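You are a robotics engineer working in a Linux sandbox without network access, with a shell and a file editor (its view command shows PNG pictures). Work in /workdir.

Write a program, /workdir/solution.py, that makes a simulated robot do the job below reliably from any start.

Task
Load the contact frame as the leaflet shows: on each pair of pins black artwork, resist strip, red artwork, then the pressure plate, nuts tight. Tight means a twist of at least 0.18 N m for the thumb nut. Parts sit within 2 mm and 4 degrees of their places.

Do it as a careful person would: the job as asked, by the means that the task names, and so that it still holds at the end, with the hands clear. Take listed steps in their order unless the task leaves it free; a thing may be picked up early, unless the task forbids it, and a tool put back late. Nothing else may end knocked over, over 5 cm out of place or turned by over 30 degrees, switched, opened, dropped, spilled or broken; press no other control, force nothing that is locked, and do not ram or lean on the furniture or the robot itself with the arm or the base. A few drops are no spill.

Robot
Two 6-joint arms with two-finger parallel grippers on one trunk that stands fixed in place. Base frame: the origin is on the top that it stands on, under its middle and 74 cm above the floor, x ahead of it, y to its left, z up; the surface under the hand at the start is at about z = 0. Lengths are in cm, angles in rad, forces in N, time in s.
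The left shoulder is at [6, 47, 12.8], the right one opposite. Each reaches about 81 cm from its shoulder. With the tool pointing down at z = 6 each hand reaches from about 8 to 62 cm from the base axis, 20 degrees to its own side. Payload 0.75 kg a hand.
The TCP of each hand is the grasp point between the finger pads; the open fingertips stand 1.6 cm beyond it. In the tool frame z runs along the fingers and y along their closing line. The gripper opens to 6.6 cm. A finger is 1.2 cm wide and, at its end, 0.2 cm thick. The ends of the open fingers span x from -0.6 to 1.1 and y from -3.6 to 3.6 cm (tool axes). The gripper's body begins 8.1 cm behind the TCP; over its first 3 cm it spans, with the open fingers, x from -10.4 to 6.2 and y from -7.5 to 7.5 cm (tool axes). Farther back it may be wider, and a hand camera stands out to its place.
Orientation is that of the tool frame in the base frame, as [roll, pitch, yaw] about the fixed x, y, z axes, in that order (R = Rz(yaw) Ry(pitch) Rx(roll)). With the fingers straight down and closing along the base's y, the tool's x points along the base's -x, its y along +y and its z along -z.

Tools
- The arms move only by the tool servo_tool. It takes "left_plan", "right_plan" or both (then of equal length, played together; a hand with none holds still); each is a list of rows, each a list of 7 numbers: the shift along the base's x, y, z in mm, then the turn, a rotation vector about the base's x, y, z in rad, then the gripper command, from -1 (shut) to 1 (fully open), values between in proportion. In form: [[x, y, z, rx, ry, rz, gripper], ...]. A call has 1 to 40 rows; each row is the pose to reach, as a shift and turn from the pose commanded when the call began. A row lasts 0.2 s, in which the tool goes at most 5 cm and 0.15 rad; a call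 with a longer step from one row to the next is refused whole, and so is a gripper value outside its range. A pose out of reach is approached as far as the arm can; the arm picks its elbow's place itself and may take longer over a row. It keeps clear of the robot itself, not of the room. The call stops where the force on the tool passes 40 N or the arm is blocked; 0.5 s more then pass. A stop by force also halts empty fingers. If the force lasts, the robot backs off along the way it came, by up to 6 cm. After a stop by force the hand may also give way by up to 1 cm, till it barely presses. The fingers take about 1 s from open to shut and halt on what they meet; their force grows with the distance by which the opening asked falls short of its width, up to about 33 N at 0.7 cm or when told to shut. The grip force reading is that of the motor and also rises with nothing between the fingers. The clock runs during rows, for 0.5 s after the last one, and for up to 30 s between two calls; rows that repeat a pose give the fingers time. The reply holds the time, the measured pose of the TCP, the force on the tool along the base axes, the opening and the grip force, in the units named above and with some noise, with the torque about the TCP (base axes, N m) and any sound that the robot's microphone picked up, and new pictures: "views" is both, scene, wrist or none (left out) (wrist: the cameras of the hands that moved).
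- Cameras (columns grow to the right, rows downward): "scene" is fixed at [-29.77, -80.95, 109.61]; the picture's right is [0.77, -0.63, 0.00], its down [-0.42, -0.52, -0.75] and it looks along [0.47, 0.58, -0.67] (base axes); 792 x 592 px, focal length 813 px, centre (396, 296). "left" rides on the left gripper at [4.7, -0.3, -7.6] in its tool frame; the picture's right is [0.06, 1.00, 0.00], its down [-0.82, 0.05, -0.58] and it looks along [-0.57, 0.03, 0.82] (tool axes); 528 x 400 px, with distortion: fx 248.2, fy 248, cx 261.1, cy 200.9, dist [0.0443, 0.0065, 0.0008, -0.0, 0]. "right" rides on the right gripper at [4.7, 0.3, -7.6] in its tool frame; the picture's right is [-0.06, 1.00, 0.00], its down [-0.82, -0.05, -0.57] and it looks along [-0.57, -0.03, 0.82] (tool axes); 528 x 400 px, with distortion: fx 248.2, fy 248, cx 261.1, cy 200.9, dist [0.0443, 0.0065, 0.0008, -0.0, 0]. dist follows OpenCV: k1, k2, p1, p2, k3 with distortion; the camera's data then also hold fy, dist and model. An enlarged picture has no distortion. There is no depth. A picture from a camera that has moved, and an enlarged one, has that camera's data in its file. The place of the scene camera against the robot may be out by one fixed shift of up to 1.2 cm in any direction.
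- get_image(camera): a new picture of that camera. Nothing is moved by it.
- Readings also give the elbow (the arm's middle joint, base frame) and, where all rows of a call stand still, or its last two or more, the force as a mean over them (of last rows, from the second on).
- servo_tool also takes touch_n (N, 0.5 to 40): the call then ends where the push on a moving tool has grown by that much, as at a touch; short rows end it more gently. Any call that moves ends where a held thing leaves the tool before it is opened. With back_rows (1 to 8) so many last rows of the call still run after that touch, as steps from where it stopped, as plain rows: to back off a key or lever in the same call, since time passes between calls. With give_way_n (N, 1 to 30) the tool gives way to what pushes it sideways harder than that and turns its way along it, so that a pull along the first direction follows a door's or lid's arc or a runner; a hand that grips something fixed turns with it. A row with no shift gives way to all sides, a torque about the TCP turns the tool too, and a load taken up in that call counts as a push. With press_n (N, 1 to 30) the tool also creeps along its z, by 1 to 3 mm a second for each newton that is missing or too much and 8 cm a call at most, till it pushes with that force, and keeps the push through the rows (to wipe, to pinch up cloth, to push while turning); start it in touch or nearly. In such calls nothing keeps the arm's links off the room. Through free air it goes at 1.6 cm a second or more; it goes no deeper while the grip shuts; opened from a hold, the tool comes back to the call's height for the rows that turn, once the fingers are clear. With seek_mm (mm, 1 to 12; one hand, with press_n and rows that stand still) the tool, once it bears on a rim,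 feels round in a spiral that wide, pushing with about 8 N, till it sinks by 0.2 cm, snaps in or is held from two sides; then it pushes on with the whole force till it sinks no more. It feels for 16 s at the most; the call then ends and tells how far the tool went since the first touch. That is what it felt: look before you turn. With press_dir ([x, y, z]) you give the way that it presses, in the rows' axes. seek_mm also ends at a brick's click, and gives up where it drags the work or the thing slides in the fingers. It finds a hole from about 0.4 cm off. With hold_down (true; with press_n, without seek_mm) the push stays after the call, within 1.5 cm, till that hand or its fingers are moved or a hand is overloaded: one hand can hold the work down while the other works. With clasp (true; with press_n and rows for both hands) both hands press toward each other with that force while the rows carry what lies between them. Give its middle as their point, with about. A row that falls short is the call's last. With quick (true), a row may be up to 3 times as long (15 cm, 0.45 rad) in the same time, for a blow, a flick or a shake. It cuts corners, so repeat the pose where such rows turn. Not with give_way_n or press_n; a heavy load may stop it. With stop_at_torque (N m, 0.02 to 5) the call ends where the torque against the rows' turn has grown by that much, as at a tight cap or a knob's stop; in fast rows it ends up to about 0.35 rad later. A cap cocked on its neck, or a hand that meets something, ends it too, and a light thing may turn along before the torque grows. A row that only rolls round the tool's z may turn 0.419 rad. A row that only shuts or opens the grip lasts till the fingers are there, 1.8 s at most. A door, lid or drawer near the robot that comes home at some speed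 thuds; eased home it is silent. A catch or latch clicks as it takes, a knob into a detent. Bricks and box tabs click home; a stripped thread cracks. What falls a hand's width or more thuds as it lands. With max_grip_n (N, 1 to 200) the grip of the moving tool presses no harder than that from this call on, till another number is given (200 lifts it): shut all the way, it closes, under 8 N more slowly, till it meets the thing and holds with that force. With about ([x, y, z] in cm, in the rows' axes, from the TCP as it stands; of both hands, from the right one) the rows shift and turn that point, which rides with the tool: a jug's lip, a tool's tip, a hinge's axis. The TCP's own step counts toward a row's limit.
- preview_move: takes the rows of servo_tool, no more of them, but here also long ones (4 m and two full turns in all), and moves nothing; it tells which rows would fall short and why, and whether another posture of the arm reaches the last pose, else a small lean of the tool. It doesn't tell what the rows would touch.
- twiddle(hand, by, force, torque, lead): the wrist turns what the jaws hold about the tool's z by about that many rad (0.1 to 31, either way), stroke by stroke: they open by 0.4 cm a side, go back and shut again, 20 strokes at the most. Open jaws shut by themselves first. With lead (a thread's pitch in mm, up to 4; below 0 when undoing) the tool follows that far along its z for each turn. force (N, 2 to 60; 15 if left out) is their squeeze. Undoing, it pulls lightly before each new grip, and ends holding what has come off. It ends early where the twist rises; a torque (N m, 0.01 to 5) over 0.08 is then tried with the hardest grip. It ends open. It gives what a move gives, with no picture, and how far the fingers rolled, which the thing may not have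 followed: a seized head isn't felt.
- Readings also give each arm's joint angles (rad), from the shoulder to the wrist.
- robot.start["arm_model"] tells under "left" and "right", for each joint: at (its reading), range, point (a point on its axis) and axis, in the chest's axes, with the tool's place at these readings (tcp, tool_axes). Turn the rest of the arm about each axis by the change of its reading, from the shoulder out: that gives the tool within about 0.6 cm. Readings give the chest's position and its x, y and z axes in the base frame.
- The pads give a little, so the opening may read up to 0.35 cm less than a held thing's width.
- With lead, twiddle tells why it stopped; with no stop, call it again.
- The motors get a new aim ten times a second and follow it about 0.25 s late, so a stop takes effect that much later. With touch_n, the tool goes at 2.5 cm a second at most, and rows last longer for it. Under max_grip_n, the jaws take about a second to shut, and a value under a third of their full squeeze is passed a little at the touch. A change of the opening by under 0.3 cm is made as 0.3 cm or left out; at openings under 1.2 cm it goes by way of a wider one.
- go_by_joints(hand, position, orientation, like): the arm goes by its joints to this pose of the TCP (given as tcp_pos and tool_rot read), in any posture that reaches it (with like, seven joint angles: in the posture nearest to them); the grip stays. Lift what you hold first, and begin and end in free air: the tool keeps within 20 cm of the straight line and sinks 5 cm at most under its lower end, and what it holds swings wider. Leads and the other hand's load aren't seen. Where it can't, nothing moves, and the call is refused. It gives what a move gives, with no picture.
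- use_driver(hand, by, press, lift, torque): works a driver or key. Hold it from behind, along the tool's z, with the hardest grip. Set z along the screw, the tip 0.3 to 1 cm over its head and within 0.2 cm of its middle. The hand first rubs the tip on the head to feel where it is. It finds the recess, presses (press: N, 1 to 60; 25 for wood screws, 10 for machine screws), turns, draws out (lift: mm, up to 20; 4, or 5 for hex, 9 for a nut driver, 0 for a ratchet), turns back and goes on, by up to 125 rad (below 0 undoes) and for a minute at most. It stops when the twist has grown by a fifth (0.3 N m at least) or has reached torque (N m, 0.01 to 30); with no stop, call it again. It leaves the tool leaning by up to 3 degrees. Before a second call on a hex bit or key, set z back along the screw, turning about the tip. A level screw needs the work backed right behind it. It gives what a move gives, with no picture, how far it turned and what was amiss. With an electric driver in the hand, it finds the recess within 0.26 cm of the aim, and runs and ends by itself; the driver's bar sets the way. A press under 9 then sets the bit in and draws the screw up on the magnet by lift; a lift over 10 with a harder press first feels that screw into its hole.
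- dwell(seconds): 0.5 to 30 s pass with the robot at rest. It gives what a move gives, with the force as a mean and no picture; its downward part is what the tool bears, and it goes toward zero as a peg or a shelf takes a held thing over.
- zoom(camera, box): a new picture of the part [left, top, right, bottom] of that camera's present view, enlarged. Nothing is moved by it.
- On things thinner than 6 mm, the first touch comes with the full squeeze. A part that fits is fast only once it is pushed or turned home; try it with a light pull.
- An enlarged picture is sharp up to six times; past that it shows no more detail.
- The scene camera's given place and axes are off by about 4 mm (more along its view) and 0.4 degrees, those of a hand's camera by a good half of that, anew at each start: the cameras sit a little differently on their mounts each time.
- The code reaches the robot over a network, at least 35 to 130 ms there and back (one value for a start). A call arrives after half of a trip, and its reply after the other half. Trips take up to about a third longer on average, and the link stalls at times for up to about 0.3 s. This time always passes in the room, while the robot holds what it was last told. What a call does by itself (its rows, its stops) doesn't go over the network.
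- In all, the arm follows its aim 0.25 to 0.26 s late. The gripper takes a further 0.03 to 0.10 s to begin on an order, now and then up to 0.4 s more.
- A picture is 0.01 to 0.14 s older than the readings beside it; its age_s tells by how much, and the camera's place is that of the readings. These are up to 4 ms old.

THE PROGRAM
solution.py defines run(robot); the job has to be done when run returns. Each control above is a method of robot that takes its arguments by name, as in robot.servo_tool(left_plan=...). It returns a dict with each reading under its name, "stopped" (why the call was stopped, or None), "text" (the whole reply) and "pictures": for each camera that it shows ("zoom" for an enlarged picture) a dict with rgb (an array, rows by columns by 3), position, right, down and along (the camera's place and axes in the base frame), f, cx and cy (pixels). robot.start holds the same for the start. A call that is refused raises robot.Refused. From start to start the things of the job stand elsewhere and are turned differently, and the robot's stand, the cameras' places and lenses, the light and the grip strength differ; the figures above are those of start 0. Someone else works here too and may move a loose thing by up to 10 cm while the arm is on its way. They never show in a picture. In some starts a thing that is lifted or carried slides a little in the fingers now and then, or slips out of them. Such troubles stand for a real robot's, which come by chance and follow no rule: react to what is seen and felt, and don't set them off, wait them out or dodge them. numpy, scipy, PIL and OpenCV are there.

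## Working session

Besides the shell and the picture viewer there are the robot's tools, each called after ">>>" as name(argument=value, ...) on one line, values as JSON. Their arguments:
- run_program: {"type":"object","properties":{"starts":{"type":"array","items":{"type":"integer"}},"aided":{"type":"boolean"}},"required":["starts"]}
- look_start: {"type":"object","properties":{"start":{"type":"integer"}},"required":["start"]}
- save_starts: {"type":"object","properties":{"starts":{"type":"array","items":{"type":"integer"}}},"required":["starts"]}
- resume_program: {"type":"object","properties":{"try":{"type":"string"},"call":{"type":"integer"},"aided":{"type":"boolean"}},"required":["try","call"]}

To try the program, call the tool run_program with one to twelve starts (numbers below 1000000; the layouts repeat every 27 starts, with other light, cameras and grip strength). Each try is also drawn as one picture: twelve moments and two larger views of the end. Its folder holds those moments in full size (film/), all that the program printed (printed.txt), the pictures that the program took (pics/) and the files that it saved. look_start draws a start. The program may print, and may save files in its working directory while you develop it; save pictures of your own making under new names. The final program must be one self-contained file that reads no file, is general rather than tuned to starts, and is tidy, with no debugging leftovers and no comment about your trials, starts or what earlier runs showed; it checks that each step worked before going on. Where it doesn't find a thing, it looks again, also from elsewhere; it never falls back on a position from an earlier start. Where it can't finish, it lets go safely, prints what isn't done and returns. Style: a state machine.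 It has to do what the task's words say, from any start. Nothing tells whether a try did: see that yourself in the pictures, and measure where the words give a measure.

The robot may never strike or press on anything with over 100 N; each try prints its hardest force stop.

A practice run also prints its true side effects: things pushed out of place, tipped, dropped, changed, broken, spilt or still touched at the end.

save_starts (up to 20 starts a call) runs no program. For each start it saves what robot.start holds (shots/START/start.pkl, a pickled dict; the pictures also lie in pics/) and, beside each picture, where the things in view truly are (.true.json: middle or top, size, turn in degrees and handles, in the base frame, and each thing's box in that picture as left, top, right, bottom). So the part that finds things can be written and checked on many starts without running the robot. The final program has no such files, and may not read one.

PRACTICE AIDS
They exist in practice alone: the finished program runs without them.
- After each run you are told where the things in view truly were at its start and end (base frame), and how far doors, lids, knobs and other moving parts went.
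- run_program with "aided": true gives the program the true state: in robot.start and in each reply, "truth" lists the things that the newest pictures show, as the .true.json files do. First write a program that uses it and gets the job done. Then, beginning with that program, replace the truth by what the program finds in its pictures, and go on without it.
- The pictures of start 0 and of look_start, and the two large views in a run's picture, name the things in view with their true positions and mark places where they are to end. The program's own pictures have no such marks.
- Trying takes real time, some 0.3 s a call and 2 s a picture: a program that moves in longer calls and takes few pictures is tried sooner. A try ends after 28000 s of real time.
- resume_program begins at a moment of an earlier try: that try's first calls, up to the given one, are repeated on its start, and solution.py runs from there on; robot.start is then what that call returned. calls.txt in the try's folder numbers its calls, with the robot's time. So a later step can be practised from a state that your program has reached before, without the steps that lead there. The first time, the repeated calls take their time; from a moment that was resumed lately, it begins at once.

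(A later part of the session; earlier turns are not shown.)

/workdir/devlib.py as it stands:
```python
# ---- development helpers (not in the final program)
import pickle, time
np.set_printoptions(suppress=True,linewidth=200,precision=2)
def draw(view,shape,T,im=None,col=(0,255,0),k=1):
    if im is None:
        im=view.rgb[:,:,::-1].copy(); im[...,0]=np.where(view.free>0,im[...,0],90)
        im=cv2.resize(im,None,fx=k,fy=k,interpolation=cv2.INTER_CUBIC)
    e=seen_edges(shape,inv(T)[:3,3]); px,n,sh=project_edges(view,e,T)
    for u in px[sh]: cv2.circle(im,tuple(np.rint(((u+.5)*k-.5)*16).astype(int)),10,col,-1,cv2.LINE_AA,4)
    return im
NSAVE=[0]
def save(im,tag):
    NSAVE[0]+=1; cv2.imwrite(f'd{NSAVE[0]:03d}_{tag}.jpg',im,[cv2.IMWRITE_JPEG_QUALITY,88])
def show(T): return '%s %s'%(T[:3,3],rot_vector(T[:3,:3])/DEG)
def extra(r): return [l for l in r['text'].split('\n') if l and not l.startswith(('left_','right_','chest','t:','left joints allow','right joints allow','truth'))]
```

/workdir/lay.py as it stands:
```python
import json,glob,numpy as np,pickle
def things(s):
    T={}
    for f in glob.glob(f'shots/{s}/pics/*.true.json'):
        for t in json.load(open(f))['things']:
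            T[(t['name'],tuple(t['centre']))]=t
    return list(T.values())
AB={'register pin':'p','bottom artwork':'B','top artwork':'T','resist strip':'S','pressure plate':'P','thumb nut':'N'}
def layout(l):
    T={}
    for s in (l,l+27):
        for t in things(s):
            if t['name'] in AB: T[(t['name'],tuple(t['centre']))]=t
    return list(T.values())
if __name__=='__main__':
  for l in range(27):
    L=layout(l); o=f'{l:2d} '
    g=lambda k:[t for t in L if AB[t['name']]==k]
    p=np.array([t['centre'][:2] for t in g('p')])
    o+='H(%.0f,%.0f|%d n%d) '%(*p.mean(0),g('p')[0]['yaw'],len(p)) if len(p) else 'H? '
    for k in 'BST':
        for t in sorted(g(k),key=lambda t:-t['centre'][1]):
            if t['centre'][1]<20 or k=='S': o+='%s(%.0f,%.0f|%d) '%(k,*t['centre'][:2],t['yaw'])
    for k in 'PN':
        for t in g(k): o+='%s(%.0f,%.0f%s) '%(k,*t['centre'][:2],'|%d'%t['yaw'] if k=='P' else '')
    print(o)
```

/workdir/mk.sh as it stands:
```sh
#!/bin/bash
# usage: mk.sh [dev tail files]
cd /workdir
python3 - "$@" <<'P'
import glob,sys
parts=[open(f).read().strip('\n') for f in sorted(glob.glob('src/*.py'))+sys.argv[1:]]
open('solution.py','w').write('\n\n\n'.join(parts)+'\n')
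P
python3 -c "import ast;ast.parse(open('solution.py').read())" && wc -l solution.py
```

```bash
cd /workdir && ./mk.sh devlib.py trace.py && python3 lay.py | head -40; cat m.py pc.py; nproc
```

```text
1855 solution.py
 0 H(18,39|84 n5) B(38,-6|-22) S(48,42|8) S(31,-3|-22) T(46,-9|-22) P(48,19|-87) N(16,-6) N(18,14) 
 1 H(22,44|76 n4) B(38,-5|-8) S(49,42|0) S(30,-4|-8) T(46,-6|-8) P(46,19|-90) N(34,-15) N(17,-4) 
 2 H(17,35|75 n4) B(40,-6|-19) S(49,39|-1) S(32,-4|-19) T(47,-9|-19) P(46,16|-94) N(10,-4) N(16,14) 
 3 H(19,31|90 n4) B(40,-6|5) S(48,44|2) S(32,-7|5) T(48,-5|5) P(46,16|-85) N(25,-15) N(15,16) 
 4 H(22,43|103 n4) B(41,-5|2) S(52,43|10) S(33,-5|2) T(49,-4|2) P(48,19|-86) N(17,12) N(26,-16) 
 5 H(12,30|60 n4) B(35,-4|-13) S(57,39|-3) S(28,-2|-13) T(43,-6|-13) P(46,17|-85) N(19,-9) N(18,17) 
 6 H(18,31|99 n4) B(43,-5|-9) S(49,43|8) S(35,-3|-9) T(51,-6|-9) P(47,19|-83) N(20,-2) N(36,-16) 
 7 H(23,45|87 n4) B(36,-8|4) S(48,42|8) S(28,-9|4) T(44,-8|4) P(12,24|81) N(46,22) N(20,0) 
 8 H(15,34|58 n4) B(40,-4|0) S(58,41|-1) S(32,-4|0) T(48,-4|0) P(48,20|-89) N(15,11) N(40,-15) 
 9 H(24,45|77 n4) B(46,-8|-10) S(50,46|5) S(38,-6|-10) T(53,-9|-10) P(48,20|-90) N(14,15) N(24,-0) 
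10 H(16,35|76 n4) B(38,-4|-10) S(48,44|6) S(30,-3|-10) T(46,-6|-10) P(46,20|-96) N(10,16) N(20,-12) 
11 H(21,41|70 n4) B(35,-3|-9) S(48,41|-5) S(27,-2|-9) T(43,-4|-9) P(47,18|-93) N(26,-13) N(16,9) 
12 H(20,43|80 n4) B(40,-2|3) S(48,43|3) S(48,43|3) S(32,-3|3) T(48,-2|3) P(48,21|-89) N(18,-15) N(26,-14) N(26,-14) 
13 H(22,43|101 n4) B(37,-2|4) S(47,44|3) S(29,-3|4) T(45,-2|4) P(47,20|-82) N(10,10) N(27,-14) 
14 H(16,37|61 n4) B(36,-4|3) S(48,42|3) S(28,-4|3) T(44,-3|3) P(46,20|-89) N(6,11) N(25,-14) 
15 H(22,44|107 n4) B(33,-4|-14) S(50,42|0) S(25,-2|-14) T(41,-6|-14) P(47,16|-89) N(13,33) N(22,-15) 
16 H(18,37|81 n4) B(41,-7|-1) S(49,42|-6) S(33,-7|-1) T(49,-7|-1) P(48,21|-90) N(24,1) N(16,-12) 
17 H(23,43|77 n4) B(37,-5|-8) S(48,45|2) S(29,-4|-8) T(45,-6|-8) P(45,17|-91) N(19,-12) N(25,-16) 
18 H(17,32|98 n4) B(34,-3|-3) S(48,42|-11) S(26,-3|-3) T(42,-4|-3) P(46,19|-86) N(10,11) N(16,8) 
19 H(22,45|77 n4) B(42,-3|5) S(49,42|-7) S(34,-3|5) T(50,-2|5) P(47,19|-98) N(12,13) N(46,-14) 
20 H(26,42|90 n4) B(40,-4|5) S(49,45|-3) S(32,-4|5) T(48,-3|5) P(48,22|-90) N(50,-14) N(8,9) 
21 H(19,30|84 n4) B(40,-6|-2) S(48,46|0) S(32,-6|-2) T(48,-6|-2) P(47,17|-99) N(25,-11) N(10,-2) 
22 H(16,35|70 n4) B(48,-6|16) S(48,45|13) S(40,-8|16) T(56,-4|16) P(47,22|-85) N(22,-12) N(16,24) 
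23 H(18,29|81 n4) B(35,-4|-5) S(50,47|1) S(27,-3|-5) T(43,-4|-5) P(48,21|-91) N(20,-12) N(50,-5) 
24 H(22,45|70 n4) B(40,-4|0) S(49,44|-7) S(32,-4|0) T(48,-4|0) P(46,16|-87) N(18,28) N(43,-16) 
25 H(11,32|55 n4) B(39,-10|1) S(48,42|0) S(31,-10|1) T(47,-9|1) P(47,22|-86) N(18,20) N(26,1) 
26 H(15,30|81 n4) B(38,-7|13) S(48,41|1) S(30,-9|13) T(46,-5|13) P(47,20|-96) N(23,2) N(12,15) 
#!/usr/bin/env python3
# usage: m.py run_glob pattern [cols] [scale] [slice]
import sys,os; from dv import *
d=sorted(glob.glob('runs/'+sys.argv[1]))[-1]; fs=sorted(sum([glob.glob(d+'/'+p) for p in sys.argv[2].split(',')],[]))
if len(sys.argv)>5: fs=eval('fs['+sys.argv[5]+']')
if os.path.exists('v/a.png'): os.remove('v/a.png')
mont(fs,int(sys.argv[3]) if len(sys.argv)>3 else 3,scale=float(sys.argv[4]) if len(sys.argv)>4 else 1,labels=[os.path.basename(f)[:-4] for f in fs]); print(d,len(fs))
#!/usr/bin/env python3
# usage: pc.py run calls(comma or a-b) [cols] [scale] : montage of the pictures taken at these calls
import sys,os; from dv import *
d=sorted(glob.glob('runs/'+sys.argv[1]))[-1]; n=0; m={}
for l in open(d+'/calls.txt'):
    w=l.split()
    if w and w[-1] in('get_image','zoom'): n+=1; m[int(w[0])]=n
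want=[]
for t in sys.argv[2].split(','):
    a=t.split('-'); want+=[c for c in range(int(a[0]),int(a[-1])+1) if c in m]
al=sorted([f for f in glob.glob(d+'/pics/*.png') if '/000_' not in f],key=lambda f:int(os.path.basename(f).split('_')[0])); fs=[al[m[c]-1] for c in want]
if os.path.exists('v/a.png'): os.remove('v/a.png')
mont(fs,int(sys.argv[3]) if len(sys.argv)>3 else 3,scale=float(sys.argv[4]) if len(sys.argv)>4 else .8,labels=[str(c) for c in want]); print(d,len(fs))
2
```

>>> run_program(starts=[5,8,14,20,2,9,22,23], aided=true)

```text
start 5: the program ran to its end; ended at 465 s after 441 calls; force stops 0; side effects: none; picture: runs/049_start5/film.png
truly, at the start (base frame, cm): bottom artwork middle [40.6, 40.2, 1.6], turned -3.0 degrees; resist strip middle [56.6, 39.4, 1.5], turned -3.0 degrees; top artwork middle [48.6, 39.8, 1.6], turned -3.0 degrees; bottom artwork middle [35.4, -4.0, 1.6], turned -13.0 degrees; resist strip middle [27.6, -2.3, 1.5], turned -13.0 degrees; top artwork middle [43.2, -5.8, 1.6], turned -13.0 degrees; pressure plate middle [46.1, 17.1, 1.7], turned -85.0 degrees; thumb nut middle [19.1, -8.7, 0.8], turned -65.0 degrees; thumb nut middle [18.5, 17.3, 0.8], turned -60.0 degrees; artwork rest middle [35.4, -4.0, 0.7], turned -103.0 degrees; contact frame base middle [31.0, 19.0, 2.7], turned -90.0 degrees; thick washer middle [30.5, -22.0, 1.8], turned 90.0 degrees; thick washer middle [24.5, -22.0, 1.8], turned 90.0 degrees; star nut middle [36.5, -22.0, 1.5], turned -90.0 degrees; star nut middle [42.5, -22.0, 1.5], turned -90.0 degrees; bellows cup middle [30.5, -27.5, 2.0], turned -90.0 degrees
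truly, at the end (base frame, cm): register pin middle [25.4, 24.0, 2.9], turned 57.0 degrees; register pin middle [25.4, 14.0, 2.9], turned 57.0 degrees; register pin middle [36.6, 14.0, 2.9], turned 46.0 degrees; register pin middle [36.6, 24.0, 2.9], turned 56.0 degrees; bottom artwork middle [30.9, 14.1, 2.6], turned 90.0 degrees; resist strip middle [56.6, 39.4, 1.5], turned -3.0 degrees; top artwork middle [48.6, 39.8, 1.6], turned -3.0 degrees; bottom artwork middle [31.0, 23.8, 4.4], turned 91.0 degrees; resist strip middle [27.6, -2.3, 1.5], turned -13.0 degrees; top artwork middle [43.2, -5.8, 1.6], turned -13.0 degrees; pressure plate middle [46.1, 17.1, 1.7], turned -85.0 degrees; thumb nut middle [19.1, -8.7, 0.8], turned -65.0 degrees; thumb nut middle [18.5, 17.3, 0.8], turned -60.0 degrees; spacer sleeve middle [30.5, -33.0, 1.6], turned 90.0 degrees; spacer sleeve middle [36.5, -33.0, 1.6], turned 90.0 degrees; spacer sleeve middle [24.5, -33.0, 1.6], turned 90.0 degrees
PLACE: the contact frame is not seen at [30.  18.4 -0. ]
PLACE: the contact frame is not seen at [30.  18.5  0. ]
PLACE: the contact frame is not seen at [30.  18.5  0. ]
PLACE: the contact frame is not seen at [30.  18.5  0. ]
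PLACE: the contact frame is not seen at [30.  18.5  0. ]
PLACE: the left hand stopped: stopped in row 8 (left hand): the held thing left the tool; the commanded pose is now the measured one
PICK: the black artwork is not seen at [30.2 24.1  0. ]
PICK: the black artwork is not seen at [30.8 23.4 -0.6]
PICK: the black artwork at [29.4 23.9  1.4] cannot be reached
Not done: a black artwork is not in its place; a resist strip is not in its place; a resist strip is not in its place; a red artwork is not in its place; a red artwork is not in its place; a pressure plate is not in its place; a thumb nut is not in its place; a thumb nut is not in its place; the nuts are not tight.
cpu 54

start 8: the program ran to its end; ended at 640 s after 532 calls; force stops 0; side effects: none; picture: runs/049_start8/film.png
truly, at the start (base frame, cm): register pin middle [18.6, 39.1, 2.1], turned 58.0 degrees; register pin middle [16.5, 35.7, 2.1], turned 58.0 degrees; register pin middle [14.4, 32.3, 2.1], turned 58.0 degrees; register pin middle [12.3, 28.9, 2.1], turned 58.0 degrees; bottom artwork middle [41.8, 41.5, 1.6], turned -1.0 degrees; resist strip middle [57.8, 41.3, 1.5], turned -1.0 degrees; top artwork middle [49.8, 41.4, 1.6], turned -1.0 degrees; bottom artwork middle [40.5, -4.5, 1.6], turned 0.0 degrees; resist strip middle [32.5, -4.5, 1.5], turned 0.0 degrees; top artwork middle [48.5, -4.5, 1.6], turned 0.0 degrees; pressure plate middle [48.1, 20.4, 1.7], turned -89.0 degrees; thumb nut middle [14.7, 11.4, 0.8], turned -53.0 degrees; thumb nut middle [40.5, -14.8, 0.8], turned -136.0 degrees; artwork rest middle [40.5, -4.5, 0.7], turned -90.0 degrees; contact frame base middle [31.0, 19.0, 2.7], turned -90.0 degrees; thick washer middle [30.5, -22.0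, 1.8], turned 90.0 degrees
truly, at the end (base frame, cm): register pin middle [25.4, 24.0, 2.9], turned 31.0 degrees; register pin middle [36.6, 14.0, 2.9], turned 44.0 degrees; register pin middle [27.1, 20.9, 1.6], turned 59.0 degrees; register pin middle [25.4, 14.0, 2.9], turned 43.0 degrees; bottom artwork middle [41.8, 41.5, 1.6], turned -1.0 degrees; resist strip middle [57.8, 41.3, 1.5], turned -1.0 degrees; top artwork middle [49.8, 41.4, 1.6], turned -1.0 degrees; bottom artwork middle [40.5, -4.5, 1.6], turned 0.0 degrees; resist strip middle [32.5, -4.5, 1.5], turned 0.0 degrees; top artwork middle [48.5, -4.5, 1.6], turned 0.0 degrees; pressure plate middle [48.1, 20.4, 1.7], turned -89.0 degrees; thumb nut middle [14.7, 11.4, 0.8], turned -53.0 degrees; thumb nut middle [40.5, -14.8, 0.8], turned -136.0 degrees; spacer sleeve middle [30.5, -33.0, 1.6], turned 90.0 degrees; spacer sleeve middle [36.5, -33.0, 1.6], turned 90.0 degrees; spacer sleeve middle [24.5, -33.0, 1.6], turned 90.0 degrees
CHECK: the register pin is not seen at [25.3 13.7  1.2]
PICK: the register pin is not seen at [40.2 -7.9  0.4]
FIND_PART: no register pin is to be seen
FIND_PART: no register pin is to be seen
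PICK: the register pin is not seen at [18.1 38.7  0.4]
PICK: the register pin is not seen at [14.2 32.   0.4]
PICK: the register pin is not seen at [16.3 35.4  0.4]
PICK: the register pin is not seen at [18.4 38.8  0.4]
PICK: the register pin is not seen at [16.  35.3  0.4]
PICK: the register pin is not seen at [18.2 38.7  0.4]
Not done: a register pin is not in its place; a black artwork is not in its place; a black artwork is not in its place; a resist strip is not in its place; a resist strip is not in its place; a red artwork is not in its place; a red artwork is not in its place; a pressure plate is not in its place; a thumb nut is not in its place; a thumb nut is not in its place; the nuts are not tight.
cpu 118

start 14: the program ran to its end; ended at 1214 s after 946 calls; force stops 0; side effects: none; picture: runs/049_start14/film.png
truly, at the start (base frame, cm): register pin middle [19.3, 42.5, 2.1], turned 61.0 degrees; register pin middle [17.4, 39.0, 2.1], turned 61.0 degrees; register pin middle [15.4, 35.5, 2.1], turned 61.0 degrees; register pin middle [13.5, 32.0, 2.1], turned 61.0 degrees; bottom artwork middle [31.8, 40.9, 1.6], turned 3.0 degrees; resist strip middle [47.8, 41.9, 1.5], turned 3.0 degrees; top artwork middle [39.8, 41.4, 1.6], turned 3.0 degrees; bottom artwork middle [36.3, -3.6, 1.6], turned 3.0 degrees; resist strip middle [28.3, -4.1, 1.5], turned 3.0 degrees; top artwork middle [44.3, -3.2, 1.6], turned 3.0 degrees; pressure plate middle [46.2, 19.6, 1.7], turned -89.0 degrees; thumb nut middle [6.5, 10.9, 0.8], turned 31.0 degrees; thumb nut middle [25.4, -14.4, 0.8], turned 97.0 degrees; artwork rest middle [36.3, -3.6, 0.7], turned -87.0 degrees; contact frame base middle [31.0, 19.0, 2.7], turned -90.0 degrees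; thick washer middle [30.5, -22.0, 1.8], turned 90.0 degrees
truly, at the end (base frame, cm): register pin middle [36.6, 24.0, 2.9], turned 49.0 degrees; register pin middle [25.4, 24.0, 2.9], turned 46.0 degrees; register pin middle [36.6, 14.0, 2.9], turned 56.0 degrees; register pin middle [25.4, 14.0, 2.9], turned 34.0 degrees; resist strip middle [31.0, 23.9, 2.8], turned 90.0 degrees; top artwork middle [30.9, 14.0, 3.0], turned 90.0 degrees; resist strip middle [31.0, 14.0, 2.8], turned -90.0 degrees; top artwork middle [30.9, 24.0, 3.0], turned -90.0 degrees; pressure plate middle [30.9, 19.0, 4.9], turned -90.0 degrees; thumb nut middle [31.0, 9.0, 4.8], turned -15.0 degrees; thumb nut middle [31.0, 29.0, 4.8], turned -139.0 degrees; artwork rest middle [39.8, 41.4, 0.7], turned -87.0 degrees; spacer sleeve middle [30.5, -33.0, 1.6], turned 90.0 degrees; spacer sleeve middle [36.5, -33.0, 1.6], turned 90.0 degrees; register pin holder middle [16.3, 37.4, 0.7], turned -119.0 degrees; bellows cup middle [30.5, -27.5, 2.0], turned -90.0 degrees
PICK: the left hand stopped: stopped in row 1 (left hand): the held thing left the tool; the commanded pose is now the measured one
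The contact frame is loaded and its nuts are tight.
cpu 57

start 20: the program ran to its end; ended at 1138 s after 904 calls; force stops 0; side effects: none; picture: runs/049_start20/film.png
truly, at the start (base frame, cm): register pin middle [25.8, 48.1, 2.1], turned 90.0 degrees; register pin middle [25.8, 44.1, 2.1], turned 90.0 degrees; register pin middle [25.8, 40.1, 2.1], turned 90.0 degrees; register pin middle [25.8, 36.1, 2.1], turned 90.0 degrees; bottom artwork middle [33.0, 46.0, 1.6], turned -3.0 degrees; resist strip middle [49.0, 45.2, 1.5], turned -3.0 degrees; top artwork middle [41.0, 45.6, 1.6], turned -3.0 degrees; bottom artwork middle [39.9, -3.7, 1.6], turned 5.0 degrees; resist strip middle [31.9, -4.3, 1.5], turned 5.0 degrees; top artwork middle [47.9, -3.0, 1.6], turned 5.0 degrees; pressure plate middle [47.5, 21.5, 1.7], turned -90.0 degrees; thumb nut middle [50.3, -13.7, 0.8], turned -163.0 degrees; thumb nut middle [8.2, 9.1, 0.8], turned -83.0 degrees; leaflet middle [59.9, -51.0, 13.3], turned -90.0 degrees; spacer sleeve middle [42.5, -33.0, 1.6], turned 90.0 degrees; spacer sleeve middle [36.5, -33.0, 1.6], turned 90.0 degrees
truly, at the end (base frame, cm): register pin middle [36.6, 24.0, 2.9], turned 34.0 degrees; register pin middle [25.4, 24.0, 2.9], turned 56.0 degrees; register pin middle [36.6, 14.0, 2.9], turned 56.0 degrees; register pin middle [25.4, 14.0, 2.9], turned 124.0 degrees; resist strip middle [31.1, 23.9, 2.8], turned 90.0 degrees; top artwork middle [31.0, 23.9, 3.0], turned -90.0 degrees; resist strip middle [31.1, 14.1, 2.8], turned -90.0 degrees; top artwork middle [31.0, 14.1, 3.0], turned -90.0 degrees; pressure plate middle [31.1, 19.0, 4.9], turned -90.0 degrees; thumb nut middle [31.0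, 29.0, 4.8], turned 174.0 degrees; thumb nut middle [31.0, 9.0, 4.8], turned -115.0 degrees; artwork rest middle [41.0, 45.6, 0.7], turned -93.0 degrees; register pin holder middle [25.7, 42.1, 0.7], turned -90.0 degrees; spacer sleeve middle [30.5, -33.0, 1.6], turned 90.0 degrees; spacer sleeve middle [36.5, -33.0, 1.6], turned 90.0 degrees; spacer sleeve middle [42.5, -33.0, 1.6], turned 90.0 degrees
The contact frame is loaded and its nuts are tight.
cpu 84

start 2: the program ran to its end; ended at 335 s after 309 calls; force stops 0; side effects: none; picture: runs/049_start2/film.png
truly, at the start (base frame, cm): register pin middle [18.3, 41.0, 2.1], turned 75.0 degrees; register pin middle [17.3, 37.2, 2.1], turned 75.0 degrees; register pin middle [16.2, 33.3, 2.1], turned 75.0 degrees; register pin middle [15.2, 29.5, 2.1], turned 75.0 degrees; bottom artwork middle [32.7, 39.4, 1.6], turned -1.0 degrees; resist strip middle [48.7, 39.2, 1.5], turned -1.0 degrees; top artwork middle [40.7, 39.3, 1.6], turned -1.0 degrees; bottom artwork middle [39.8, -6.3, 1.6], turned -19.0 degrees; resist strip middle [32.3, -3.7, 1.5], turned -19.0 degrees; top artwork middle [47.4, -8.9, 1.6], turned -19.0 degrees; pressure plate middle [46.3, 16.3, 1.7], turned -94.0 degrees; thumb nut middle [9.8, -4.4, 0.8], turned -136.0 degrees; thumb nut middle [15.8, 14.4, 0.8], turned -17.0 degrees; leaflet middle [59.9, -51.0, 13.3], turned -90.0 degrees; spacer sleeve middle [42.5, -33.0, 1.6], turned 90.0 degrees; spacer sleeve middle [36.5, -33.0, 1.6], turned 90.0 degrees
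truly, at the end (base frame, cm): register pin middle [18.2, 41.0, 2.1], turned 74.0 degrees; register pin middle [25.4, 24.0, 2.9], turned 79.0 degrees; register pin middle [36.6, 14.0, 2.9], turned 135.0 degrees; register pin middle [25.4, 14.0, 2.9], turned 76.0 degrees; bottom artwork middle [32.7, 39.4, 1.6], turned -1.0 degrees; resist strip middle [48.7, 39.2, 1.5], turned -1.0 degrees; top artwork middle [40.7, 39.3, 1.6], turned -1.0 degrees; bottom artwork middle [39.8, -6.3, 1.6], turned -19.0 degrees; resist strip middle [32.3, -3.7, 1.5], turned -19.0 degrees; top artwork middle [47.4, -8.9, 1.6], turned -19.0 degrees; pressure plate middle [46.3, 16.3, 1.7], turned -94.0 degrees; thumb nut middle [9.8, -4.4, 0.8], turned -136.0 degrees; thumb nut middle [15.8, 14.4, 0.8], turned -17.0 degrees; artwork rest middle [40.7, 39.3, 0.7], turned -91.0 degrees; spacer sleeve middle [30.5, -33.0, 1.6], turned 90.0 degrees; spacer sleeve middle [36.5, -33.0, 1.6], turned 90.0 degrees
CHECK: the register pin is not seen at [24.3 22.6  1.2]
PICK: the register pin is not seen at [15.  32.4  0.4]
PICK: the register pin is not seen at [16.1 36.2  0.4]
PICK: the register pin is not seen at [15.  31.9  0.4]
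PICK: the register pin is not seen at [16.1 35.8  0.4]
PICK: the register pin is not seen at [15.  31.9  0.4]
PICK: the register pin is not seen at [16.1 35.8  0.4]
PICK: the register pin is not seen at [13.9 28.1  0.4]
PICK: the register pin is not seen at [15.  32.   0.4]
Not done: a register pin is not in its place; a register pin is not in its place; a black artwork is not in its place; a black artwork is not in its place; a resist strip is not in its place; a resist strip is not in its place; a red artwork is not in its place; a red artwork is not in its place; a pressure plate is not in its place; a thumb nut is not in its place; a thumb nut is not in its place; the nuts are not tight.
cpu 46

start 9: the program ran to its end; ended at 1528 s after 1172 calls; force stops 2, the hardest at 40 N; side effects: none; picture: runs/049_start9/film.png
truly, at the start (base frame, cm): register pin middle [25.0, 50.9, 2.1], turned 77.0 degrees; register pin middle [24.1, 47.0, 2.1], turned 77.0 degrees; register pin middle [23.2, 43.1, 2.1], turned 77.0 degrees; register pin middle [22.3, 39.2, 2.1], turned 77.0 degrees; bottom artwork middle [34.3, 44.6, 1.6], turned 5.0 degrees; resist strip middle [50.3, 45.9, 1.5], turned 5.0 degrees; top artwork middle [42.3, 45.2, 1.6], turned 5.0 degrees; bottom artwork middle [45.5, -7.5, 1.6], turned -10.0 degrees; resist strip middle [37.7, -6.1, 1.5], turned -10.0 degrees; top artwork middle [53.4, -8.9, 1.6], turned -10.0 degrees; pressure plate middle [47.8, 19.6, 1.7], turned -90.0 degrees; thumb nut middle [13.8, 15.2, 0.8], turned 44.0 degrees; thumb nut middle [24.5, -0.1, 0.8], turned -151.0 degrees; leaflet middle [59.9, -51.0, 13.3], turned -90.0 degrees; spacer sleeve middle [42.5, -33.0, 1.6], turned 90.0 degrees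; spacer sleeve middle [36.5, -33.0, 1.6], turned 90.0 degrees
truly, at the end (base frame, cm): register pin middle [36.6, 24.0, 2.9], turned 34.0 degrees; register pin middle [25.4, 24.0, 2.9], turned 34.0 degrees; resist strip middle [31.0, 24.1, 2.8], turned 90.0 degrees; top artwork middle [31.0, 24.0, 3.0], turned -90.0 degrees; pressure plate middle [30.9, 19.1, 4.9], turned -90.0 degrees; thumb nut middle [31.0, 29.0, 4.8], turned 149.0 degrees; register pin holder middle [23.7, 45.0, 0.7], turned -104.0 degrees; artwork rest middle [42.3, 45.2, 0.7], turned -85.0 degrees; spacer sleeve middle [36.5, -33.0, 1.6], turned 90.0 degrees; spacer sleeve middle [30.5, -33.0, 1.6], turned 90.0 degrees; spacer sleeve middle [42.5, -33.0, 1.6], turned 90.0 degrees; spacer sleeve middle [24.5, -33.0, 1.6], turned 90.0 degrees; bellows cup middle [36.5, -27.5, 2.0], turned -90.0 degrees; bellows cup middle [30.5, -27.5, 2.0], turned -90.0 degrees; leaflet middle [59.9, -51.0, 13.3], turned -90.0 degrees; bellows cup middle [42.5, -27.5, 2.0], turned -90.0 degrees
CHECK: the red artwork is not seen at [31.6 13.1  2.9]
PICK: the red artwork is not seen at [31.6 13.1  2.9]
PICK: the red artwork is not seen at [31.6 13.1  2.8]
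PICK: the red artwork is not seen at [31.6 13.1  2.8]
PICK: the left hand is held off [49.4 18.   2.8]
PICK: the left hand stopped: stopped in row 1 (left hand): the force on the tool passed its limit at 40 N (the readings are from after the stop); the commanded pose is now the measured one
PICK: the left hand is held off [49.4 18.   2.8]
PICK: the left hand stopped: stopped in row 1 (left hand): the force on the tool passed its limit at 40 N (the readings are from after the stop); the commanded pose is now the measured one
The contact frame is loaded and its nuts are tight.
cpu 82

start 22: the program ran to its end; ended at 1452 s after 1192 calls; force stops 4, the hardest at 40 N; side effects: none; picture: runs/049_start22/film.png
truly, at the start (base frame, cm): register pin middle [17.9, 41.0, 2.1], turned 70.0 degrees; register pin middle [16.6, 37.2, 2.1], turned 70.0 degrees; register pin middle [15.2, 33.5, 2.1], turned 70.0 degrees; register pin middle [13.8, 29.7, 2.1], turned 70.0 degrees; bottom artwork middle [32.8, 41.6, 1.6], turned 13.0 degrees; resist strip middle [48.4, 45.1, 1.5], turned 13.0 degrees; top artwork middle [40.6, 43.4, 1.6], turned 13.0 degrees; bottom artwork middle [47.9, -6.1, 1.6], turned 16.0 degrees; resist strip middle [40.3, -8.3, 1.5], turned 16.0 degrees; top artwork middle [55.6, -3.9, 1.6], turned 16.0 degrees; pressure plate middle [47.3, 22.0, 1.7], turned -85.0 degrees; thumb nut middle [21.7, -11.6, 0.8], turned 108.0 degrees; thumb nut middle [16.5, 23.8, 0.8], turned 128.0 degrees; leaflet middle [59.9, -51.0, 13.3], turned -90.0 degrees; spacer sleeve middle [42.5, -33.0, 1.6], turned 90.0 degrees; spacer sleeve middle [36.5, -33.0, 1.6], turned 90.0 degrees
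truly, at the end (base frame, cm): register pin middle [36.6, 24.0, 2.9], turned 57.0 degrees; register pin middle [25.4, 24.0, 2.9], turned 57.0 degrees; register pin middle [36.6, 14.1, 2.9], turned 90.0 degrees; register pin middle [25.4, 14.0, 2.9], turned 80.0 degrees; resist strip middle [31.0, 24.0, 2.8], turned 90.0 degrees; top artwork middle [31.1, 14.0, 3.0], turned 91.0 degrees; resist strip middle [31.0, 14.0, 2.8], turned -90.0 degrees; top artwork middle [30.9, 24.0, 3.0], turned -89.0 degrees; pressure plate middle [30.9, 19.0, 4.9], turned 90.0 degrees; thumb nut middle [31.0, 29.0, 4.8], turned -85.0 degrees; thumb nut middle [31.1, 9.0, 4.8], turned 174.0 degrees; artwork rest middle [39.4, 43.2, 0.7], turned -80.0 degrees; spacer sleeve middle [36.5, -33.0, 1.6], turned 90.0 degrees; spacer sleeve middle [30.5, -33.0, 1.6], turned 90.0 degrees; spacer sleeve middle [42.5, -33.0, 1.6], turned 90.0 degrees; bellows cup middle [36.5, -27.5, 2.0], turned -90.0 degrees
PICK: the red artwork is not seen at [55.  -5.8  1.4]
PICK: the left hand stopped: stopped in row 1 (left hand): the force on the tool passed its limit at 40 N (the readings are from after the stop); the commanded pose is now the measured one
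PICK: the left hand stopped: stopped in row 1 (left hand): the force on the tool passed its limit at 40 N (the readings are from after the stop); the commanded pose is now the measured one
PICK: the left hand stopped: stopped in row 1 (left hand): the force on the tool passed its limit at 40 N (the readings are from after the stop); the commanded pose is now the measured one
PICK: the left hand stopped: stopped in row 1 (left hand): the force on the tool passed its limit at 40 N (the readings are from after the stop); the commanded pose is now the measured one
PICK: the left hand is held off [53.1  0.3  2.3]
PICK: the left hand is held off [53.1  0.2  2.3]
PICK: the left hand is held off [53.2  0.2  2.3]
SCREW: the thumb nut is not seen at [28.8  6.1  4. ]
The contact frame is loaded and its nuts are tight.
cpu 79

start 23: the program ran to its end; ended at 1070 s after 878 calls; force stops 0; side effects: none; picture: runs/049_start23/film.png
truly, at the start (base frame, cm): register pin middle [19.0, 35.2, 2.1], turned 81.0 degrees; register pin middle [18.3, 31.2, 2.1], turned 81.0 degrees; register pin middle [17.7, 27.2, 2.1], turned 81.0 degrees; register pin middle [17.1, 23.3, 2.1], turned 81.0 degrees; bottom artwork middle [34.2, 46.5, 1.6], turned 1.0 degrees; resist strip middle [50.2, 46.7, 1.5], turned 1.0 degrees; top artwork middle [42.2, 46.6, 1.6], turned 1.0 degrees; bottom artwork middle [34.7, -3.7, 1.6], turned -5.0 degrees; resist strip middle [26.7, -3.0, 1.5], turned -5.0 degrees; top artwork middle [42.7, -4.5, 1.6], turned -5.0 degrees; pressure plate middle [47.6, 21.4, 1.7], turned -91.0 degrees; thumb nut middle [20.0, -12.0, 0.8], turned 93.0 degrees; thumb nut middle [49.8, -5.2, 0.8], turned -8.0 degrees; leaflet middle [59.9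, -51.0, 13.3], turned -90.0 degrees; spacer sleeve middle [42.5, -33.0, 1.6], turned 90.0 degrees; spacer sleeve middle [36.5, -33.0, 1.6], turned 90.0 degrees
truly, at the end (base frame, cm): register pin middle [36.6, 24.0, 2.9], turned 147.0 degrees; register pin middle [25.4, 24.0, 2.9], turned 134.0 degrees; register pin middle [36.6, 14.0, 2.9], turned 126.0 degrees; register pin middle [25.4, 14.0, 2.9], turned 86.0 degrees; resist strip middle [31.0, 24.0, 2.8], turned 90.0 degrees; top artwork middle [31.0, 23.9, 3.0], turned 90.0 degrees; resist strip middle [31.0, 14.1, 2.8], turned -90.0 degrees; top artwork middle [31.0, 14.1, 3.0], turned -90.0 degrees; pressure plate middle [31.0, 19.0, 4.9], turned -90.0 degrees; thumb nut middle [31.0, 29.0, 4.8], turned -95.0 degrees; thumb nut middle [31.0, 9.0, 4.8], turned 11.0 degrees; artwork rest middle [42.2, 46.6, 0.7], turned -89.0 degrees; spacer sleeve middle [30.5, -33.0, 1.6], turned 90.0 degrees; spacer sleeve middle [36.5, -33.0, 1.6], turned 90.0 degrees; bellows cup middle [30.5, -27.5, 2.0], turned -90.0 degrees; bellows cup middle [36.5, -27.5, 2.0], turned -90.0 degrees
PLACE: the left hand stopped: stopped in row 3 (left hand): the held thing left the tool; the commanded pose is now the measured one
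The contact frame is loaded and its nuts are tight.
cpu 48
```

```bash
cd /workdir && grep -n -m1 "TROUBLE" runs/049_start5/log.txt | cut -c1-100; awk '/PICK t=.*black artwork/{c++} c>=2' runs/049_start5/log.txt | cut -c1-220 | head -60
```

```text
168:[301] TROUBLE the contact frame is not seen at [30.  18.4 -0. ]
[268] PICK t=272 left ('black artwork', (0, 5.0, 2.4)) black artwork(34.4,-4.6,1.40|77)
[269]    first_allowed left n5 k0 cost0.5 tips[34.  -6.6  1. ] head77 lean20
[273]    fit d047 Strip s0.89 v1.00 d18 [-0.04 -0.02 -0.2 ] [ 0.11 -1.53  0.21]
[276]    fit d048 Strip s0.90 v1.00 d11 [ 0.03  0.01 -0.12] [-0.27 -1.05 -0.06]
[277]    settle miss 0.07 0.19
[278]    settle miss 0.06 0.02
[279]    set_fingers (0, 15.0) -> 4.94 tips[33.88 -6.56  1.05]
[284]    fit d049 Strip s0.87 v0.84 d10 [ 0.07 -0.01 -0.11] [-0.08 -0.64 -0.42]
[284] PLACE t=286 left ('black artwork', (0, 5.0, 2.4)) 
[285]    first_allowed left n2 k0 cost1.1 tips[27.9 23.5  2.9] head1 lean21
[289]    fit d050 Frame s0.81 v0.18 d21 [ 0.   -0.01 -0.01] [-0.02 -0.19 -0.12]
[292]    fit d051 Strip s0.51 v0.85 d10 [0.04 0.1  0.04] [-5.    2.07  0.9 ]
[292]    fit d052 Frame s0.87 v0.06 d16 [-0.06  0.02  0.11] [ 0.06 -0.02 -0.26]
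[295]    settle miss 0.06 0.03
[296]    dip 0.77 mark[[-5.76, 5.21, 4.23], [5.44, 5.2, 4.05]]
[298]    fit d053 Strip s0.71 v0.86 d10 [ 0.24 -0.02  0.04] [-9.12  3.02 -0.29]
[301]    fit d054 Strip s0.59 v0.87 d10 [ 0.03 -0.    0.03] [-1.16  0.19  0.1 ]
[301]    fit d055 Frame s0.94 v0.04 d15 [ 0.    0.04 -0.  ] [-0.01 -0.02  0.05]
[301]    sight RAISED the contact frame is not seen at [30.  18.4 -0. ]
[301] RECOVER t=302 left ('black artwork', (0, 5.0, 2.4)) 
[301] TROUBLE the contact frame is not seen at [30.  18.4 -0. ]
[303] FIND_FRAME t=305 left ('black artwork', (0, 5.0, 2.4)) 
[305] PLACE t=307 left ('black artwork', (0, 5.0, 2.4)) 
[306]    first_allowed left n2 k0 cost0.8 tips[27.7 23.5  2.5] head4 lean15
[309]    fit d056 Frame s0.89 v0.04 d20 [ 0.02 -0.03 -0.  ] [-0.01 -0.03  0.14]
[309]    sight RAISED the contact frame is not seen at [30.  18.5  0. ]
[309] RECOVER t=312 left ('black artwork', (0, 5.0, 2.4)) 
[309] TROUBLE the contact frame is not seen at [30.  18.5  0. ]
[310] FIND_FRAME t=314 left ('black artwork', (0, 5.0, 2.4)) 
[312] PLACE t=316 left ('black artwork', (0, 5.0, 2.4)) 
[313]    first_allowed left n2 k0 cost1.1 tips[27.7 23.5  2.5] head4 lean15
[316]    fit d057 Frame s0.93 v0.04 d20 [-0.01 -0.03 -0.01] [-0.   -0.06  0.11]
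[316]    sight RAISED the contact frame is not seen at [30.  18.5  0. ]
[316] RECOVER t=321 left ('black artwork', (0, 5.0, 2.4)) 
[316] TROUBLE the contact frame is not seen at [30.  18.5  0. ]
[317] FIND_FRAME t=323 left ('black artwork', (0, 5.0, 2.4)) 
[319] PLACE t=326 left ('black artwork', (0, 5.0, 2.4)) 
[320]    first_allowed left n2 k0 cost1.4 tips[27.7 23.5  2.5] head4 lean15
[323]    fit d058 Frame s0.78 v0.05 d20 [ 0.01  0.01 -0.  ] [-0.01 -0.04  0.09]
[323]    sight RAISED the contact frame is not seen at [30.  18.5  0. ]
[323] RECOVER t=330 left ('black artwork', (0, 5.0, 2.4)) 
[323] TROUBLE the contact frame is not seen at [30.  18.5  0. ]
[324] FIND_FRAME t=332 left ('black artwork', (0, 5.0, 2.4)) 
[326] PLACE t=334 left ('black artwork', (0, 5.0, 2.4)) 
[327]    first_allowed left n2 k0 cost1.2 tips[27.7 23.5  2.5] head4 lean15
[330]    fit d059 Frame s0.76 v0.05 d20 [-0.   -0.04 -0.01] [-0.   -0.02  0.11]
[330]    sight RAISED the contact frame is not seen at [30.  18.5  0. ]
[330] RECOVER t=340 left ('black artwork', (0, 5.0, 2.4)) 
[330] TROUBLE the contact frame is not seen at [30.  18.5  0. ]
[331] FIND_FRAME t=341 left ('black artwork', (0, 5.0, 2.4)) 
[333] PLACE t=344 left ('black artwork', (0, 5.0, 2.4)) 
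[334]    first_allowed left n2 k0 cost1.6 tips[32.3 23.4  2.5] head-176 lean15
[337]    fit d060 Frame s0.84 v0.18 d21 [-0.02 -0.01 -0.02] [0.08 0.02 0.21]
[340]    fit d061 Strip s0.56 v0.89 d10 [ 0.15  0.03 -0.03] [-3.48  2.65  0.9 ]
[340]    fit d062 Frame s0.83 v0.19 d17 [ 0.02 -0.01  0.  ] [ 0.01 -0.03 -0.09]
[348]    settle miss 0.08 0.17
[349]    dip 0.89 mark[[5.74, 4.98, 4.84], [-5.46, 4.97, 4.82]]
[350] REPLY stopped in row 8 (left hand): the held thing left the tool; the commanded pose is now the measured one []
[350]    dip RAISED the left hand stopped: stopped in row 8 (left hand): the held thing left the tool; the commanded pose is now the measured one
[350] RECOVER t=365 left ('black artwork', (0, 5.0, 2.4)) 
```

```bash
cd /workdir && python3 m.py '049_start5' 'd048*,d049*,d050*,d051*,d053*,d054*,d056*,d061*,d062*' 3 0.9
```

```text
runs/049_start5 9
```

View /workdir/v/a.png

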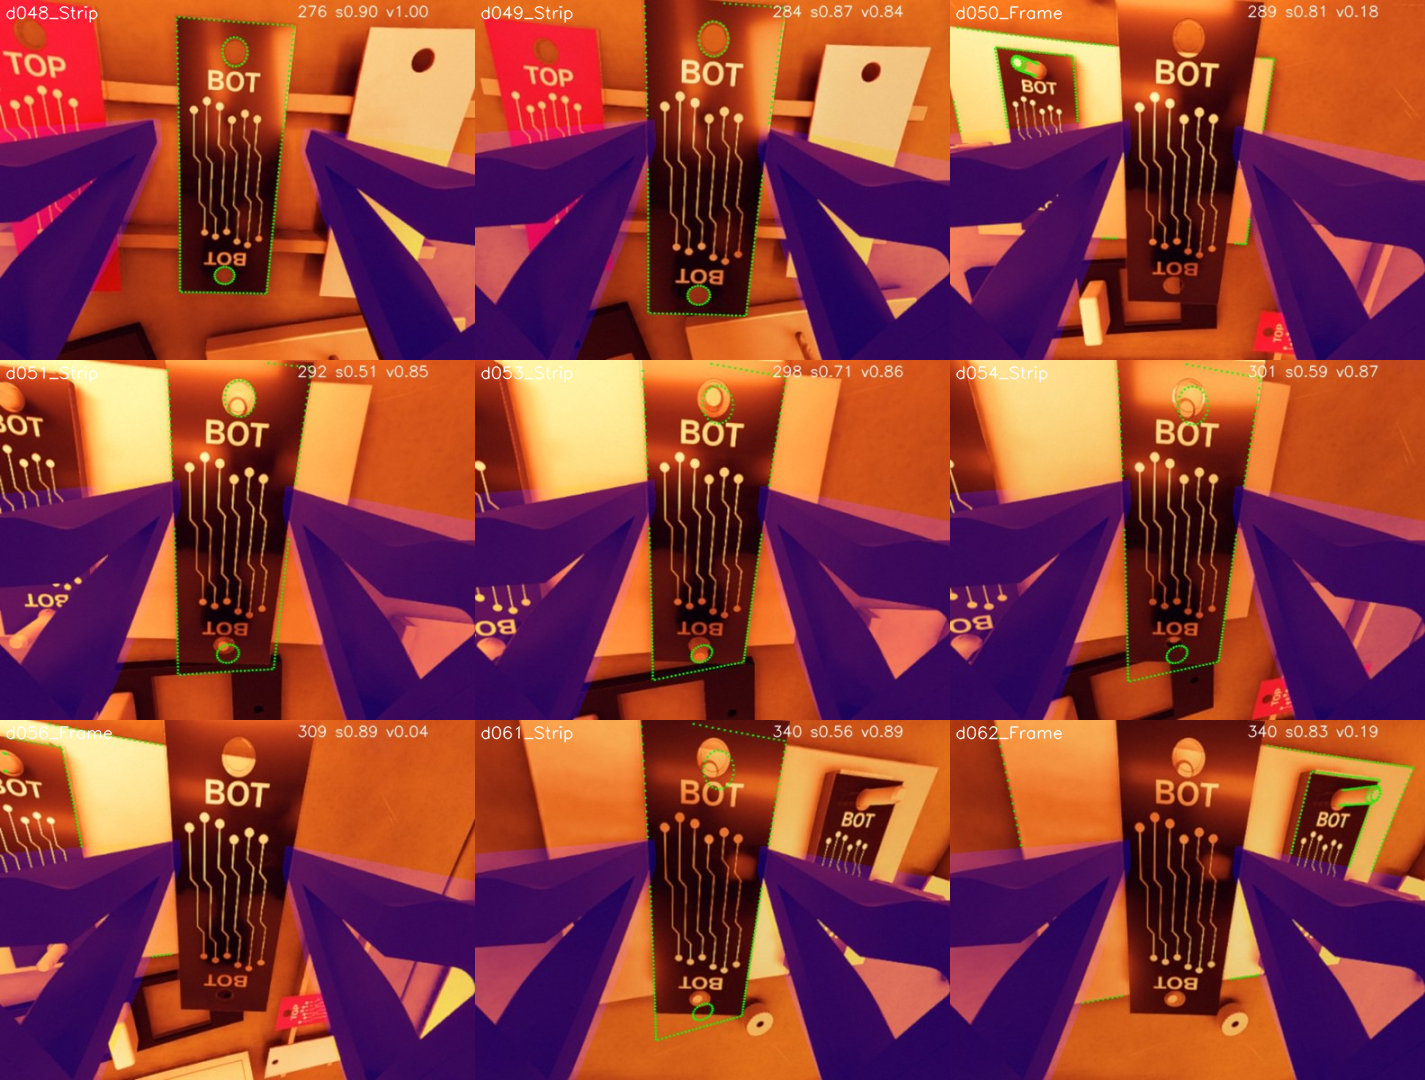

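```bash
cd /workdir && n=$(grep -n -m1 "TROUBLE" runs/049_start8/log.txt | cut -d: -f1); sed -n "$((n-28)),$((n+3))p" runs/049_start8/log.txt | cut -c1-200; echo; n=$(grep -n -m1 "TROUBLE" runs/049_start2/log.txt | cut -d: -f1); sed -n "$((n-24)),$((n+22))p" runs/049_start2/log.txt | cut -c1-200
```

```text
[107]    things black artwork(41.3,41.2,1.25|-90)
[108]    first_allowed left n16 k0 cost0.2 tips[30.7 42.7 21.9] head-90 lean15
[112]    things black artwork(41.4,41.4,1.40|-90)
[112]    things black artwork(40.5,-4.6,1.40|-89) black artwork(41.3,41.3,1.40|-90)
[113]    first_allowed left n10 k0 cost0.3 tips[13.9 18.6 21.9] head30 lean15
[116]    things black artwork(41.3,41.3,1.40|91)
[117]    first_allowed left n9 k0 cost0.3 tips[14.  42.7 21.9] head90 lean15
[120] FIND_PART t=171 left ('register pin', (-5.6, -5.0, 1.2)) 
[120] PICK t=171 left ('register pin', (-5.6, -5.0, 1.2)) register pin(12.1,28.4,0.40|59)
[121]    first_allowed left n48 k0 cost0.4 tips[12.1 28.4  2. ] head-46 lean12
[125]    fit d011 Pin s0.89 v1.00 d19 [0.   0.11 0.03] [ 0.11 -0.08  0.  ]
[129]    fit d012 Pin s0.88 v1.00 d15 [-0.02  0.01  0.01] [ 0.01 -0.02  0.  ]
[130]    settle miss 0.11 0.01
[131]    settle miss 0.07 0.08
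[132]    set_fingers (0, 200.0) -> 0.68 tips[11.99 28.34  1.95]
[138]    fit d013 HeldPin s0.80 v1.00 d12 [ 0.03 -0.02 -0.  ] [ 0.06 -0.87  0.  ]
[138] PLACE t=187 left ('register pin', (-5.6, -5.0, 1.2)) 
[139]    first_allowed left n23 k0 cost0.3 tips[25.3 13.6  3. ] head-59 lean12
[143]    fit d014 Frame s0.99 v0.36 d21 [ 0.01 -0.    0.02] [-0.21 -0.03  0.02]
[147]    fit d015 HeldPin s0.77 v1.00 d12 [ 0.01  0.   -0.01] [ 0.03 -0.2  -0.  ]
[147]    fit d016 Frame s0.99 v0.14 d16 [ 0.02 -0.01  0.  ] [ 0.06 -0.01  0.1 ]
[153]    settle miss 0.05 0.09
[154]    dip 1.09 mark[[-5.61, -4.93, 1.74]]
[156]    set_fingers (2.0,) -> 1.98 tips[25.25 13.65  3.06]
[157] CHECK t=202 left ('register pin', (-5.6, -5.0, 1.2)) 
[160]    fit d017 Pin s0.69 v1.00 d15 [-0.02  0.01  0.07] [0.04 0.27 0.  ]
[160]    sight RAISED the register pin is not seen at [25.3 13.7  1.2]
[160] RECOVER t=204 left ('register pin', (-5.6, -5.0, 1.2)) 
[160] TROUBLE the register pin is not seen at [25.3 13.7  1.2]
[161] FIND_PART t=205 left ('register pin', (-5.6, -5.0, 1.2)) 
[162]    first_allowed left n26 k0 cost0.2 tips[25.1 13.8 23.1] head-120 lean15
[166] PICK t=211 left ('register pin', (-5.6, -5.0, 1.2)) register pin(14.2,31.8,0.40|59)

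[156] CHECK t=182 left ('register pin', (5.6, -5.0, 1.2)) 
[159]    fit d024 Pin s0.79 v1.00 d16 [-0.02  0.02  0.02] [-0.26 -0.02  0.  ]
[159] FIND_PART t=184 left ('register pin', (-5.6, 5.0, 1.2)) 
[159] PICK t=184 left ('register pin', (-5.6, 5.0, 1.2)) register pin(16.3,35.7,0.40|75)
[160]    first_allowed left n68 k0 cost0.4 tips[16.3 35.7  2. ] head-45 lean12
[165]    fit d025 Pin s0.87 v1.00 d19 [-0.09  0.17  0.  ] [0.05 0.14 0.  ]
[169]    fit d026 Pin s0.88 v1.00 d14 [-0.   -0.01  0.  ] [ 0.   -0.01  0.  ]
[170]    settle miss 0.06 0.01
[171]    settle miss 0.07 0.12
[172]    set_fingers (0, 200.0) -> 0.7 tips[16.12 35.75  2.03]
[178]    fit d027 HeldPin s0.77 v1.00 d12 [0.   0.02 0.01] [ 0.42 -0.21  0.  ]
[178] PLACE t=199 left ('register pin', (-5.6, 5.0, 1.2)) 
[179]    first_allowed left n23 k0 cost0.2 tips[24.3 22.6  3.1] head-45 lean12
[183]    fit d028 Frame s0.96 v0.30 d23 [ 0.02  0.01 -0.02] [-0.25 -0.28  0.06]
[187]    fit d029 HeldPin s0.81 v1.00 d12 [-0.  0. -0.] [-0.03  0.02 -0.  ]
[187]    fit d030 Frame s0.97 v0.25 d18 [ 0.01 -0.02  0.01] [-0.04  0.01  0.06]
[188]    settle miss 0.05 0.08
[189]    dip 0.92 mark[[-5.65, 5.04, 2.12]]
[190]    dip 0.51 mark[[-5.7, 5.11, 1.72]]
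[192]    set_fingers (2.0,) -> 2.0 tips[24.18 22.63  3.11]
[193] CHECK t=214 left ('register pin', (-5.6, 5.0, 1.2)) 
[196]    fit d031 Pin s0.69 v1.00 d15 [-0.03 -0.01  0.07] [ 0.02  0.22 -0.  ]
[196]    sight RAISED the register pin is not seen at [24.3 22.6  1.2]
[196] RECOVER t=215 left ('register pin', (-5.6, 5.0, 1.2)) 
[196] TROUBLE the register pin is not seen at [24.3 22.6  1.2]
[197] FIND_PART t=217 left ('register pin', (-5.6, 5.0, 1.2)) 
[198]    first_allowed left n29 k0 cost0.0 tips[23.9 22.  22.9] head-60 lean15
[203]    first_allowed left n16 k0 cost0.2 tips[24.8 22.2 22.9] head30 lean15
[206]    things pin holder(15.5,33.9,0.00|74)
[206]    things pin holder(15.5,33.9,0.00|74) register pin(17.1,39.6,0.40|74)
[207]    preview left hand would fall short: row 9, 10, 11, 12, 13, 14 (row 9: joint 6 at its end (1 is at the shoulder); short by 0.2 cm and 1.484 rad; another posture of the arm reaches the last pos
[208]    preview left hand would fall short: row 7, 8, 9, 10, 11, 12, 13, 14 (row 7: joint 6 at its end (1 is at the shoulder); short by 0.1 cm and 1.414 rad; another posture of the arm reaches the la
[209]    preview left hand would fall short: row 8, 9, 10, 11, 12, 13, 14, 15, 16 (row 8: joint 6 at its end (1 is at the shoulder); short by 0.2 cm and 1.204 rad; another posture of the arm reaches t
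[210]    preview left hand would fall short: row 9, 10, 11, 12, 13, 14 (row 9: joint 6 at its end (1 is at the shoulder); short by 0.0 cm and 1.152 rad; another posture of the arm reaches the last pos
[211]    preview left hand would fall short: row 8, 9, 10, 11, 12, 13, 14, 15 (row 8: joint 6 at its end (1 is at the shoulder); short by 0.1 cm and 1.187 rad; another posture of the arm reaches the l
[212]    first_allowed left n9 k5 cost2.9 tips[24.7 23.1 22.9] head120 lean15
[215]    things pin holder(15.5,33.8,0.00|74)
[215]    things pin holder(15.5,33.8,0.00|74) register pin(17.1,39.6,0.40|74)
[216]    preview left hand would fall short: row 8, 9, 10, 11, 12, 13, 14, 15 (row 8: joint 6 at its end (1 is at the shoulder); short by 0.5 cm and 2.985 rad; another posture of the arm reaches the l
[217]    first_allowed left n28 k1 cost0.2 tips[30.1 16.9 21.8] head0 lean15
[221]    first_allowed left n16 k0 cost0.1 tips[12.5 17.  21.8] head-60 lean15
[224]    things pin holder(39.0,-10.1,0.00|72)
[225]    first_allowed left n31 k0 cost0.0 tips[30.1 40.9 21.8] head0 lean15
[229]    things pin holder(15.6,33.8,0.00|74)
[229]    things pin holder(15.6,33.8,0.00|74) register pin(17.3,39.6,0.40|74)
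[230]    first_allowed left n19 k0 cost0.3 tips[13.5 41.5 21.8] head60 lean15
[233]    things pin holder(15.6,34.3,0.00|74)
```

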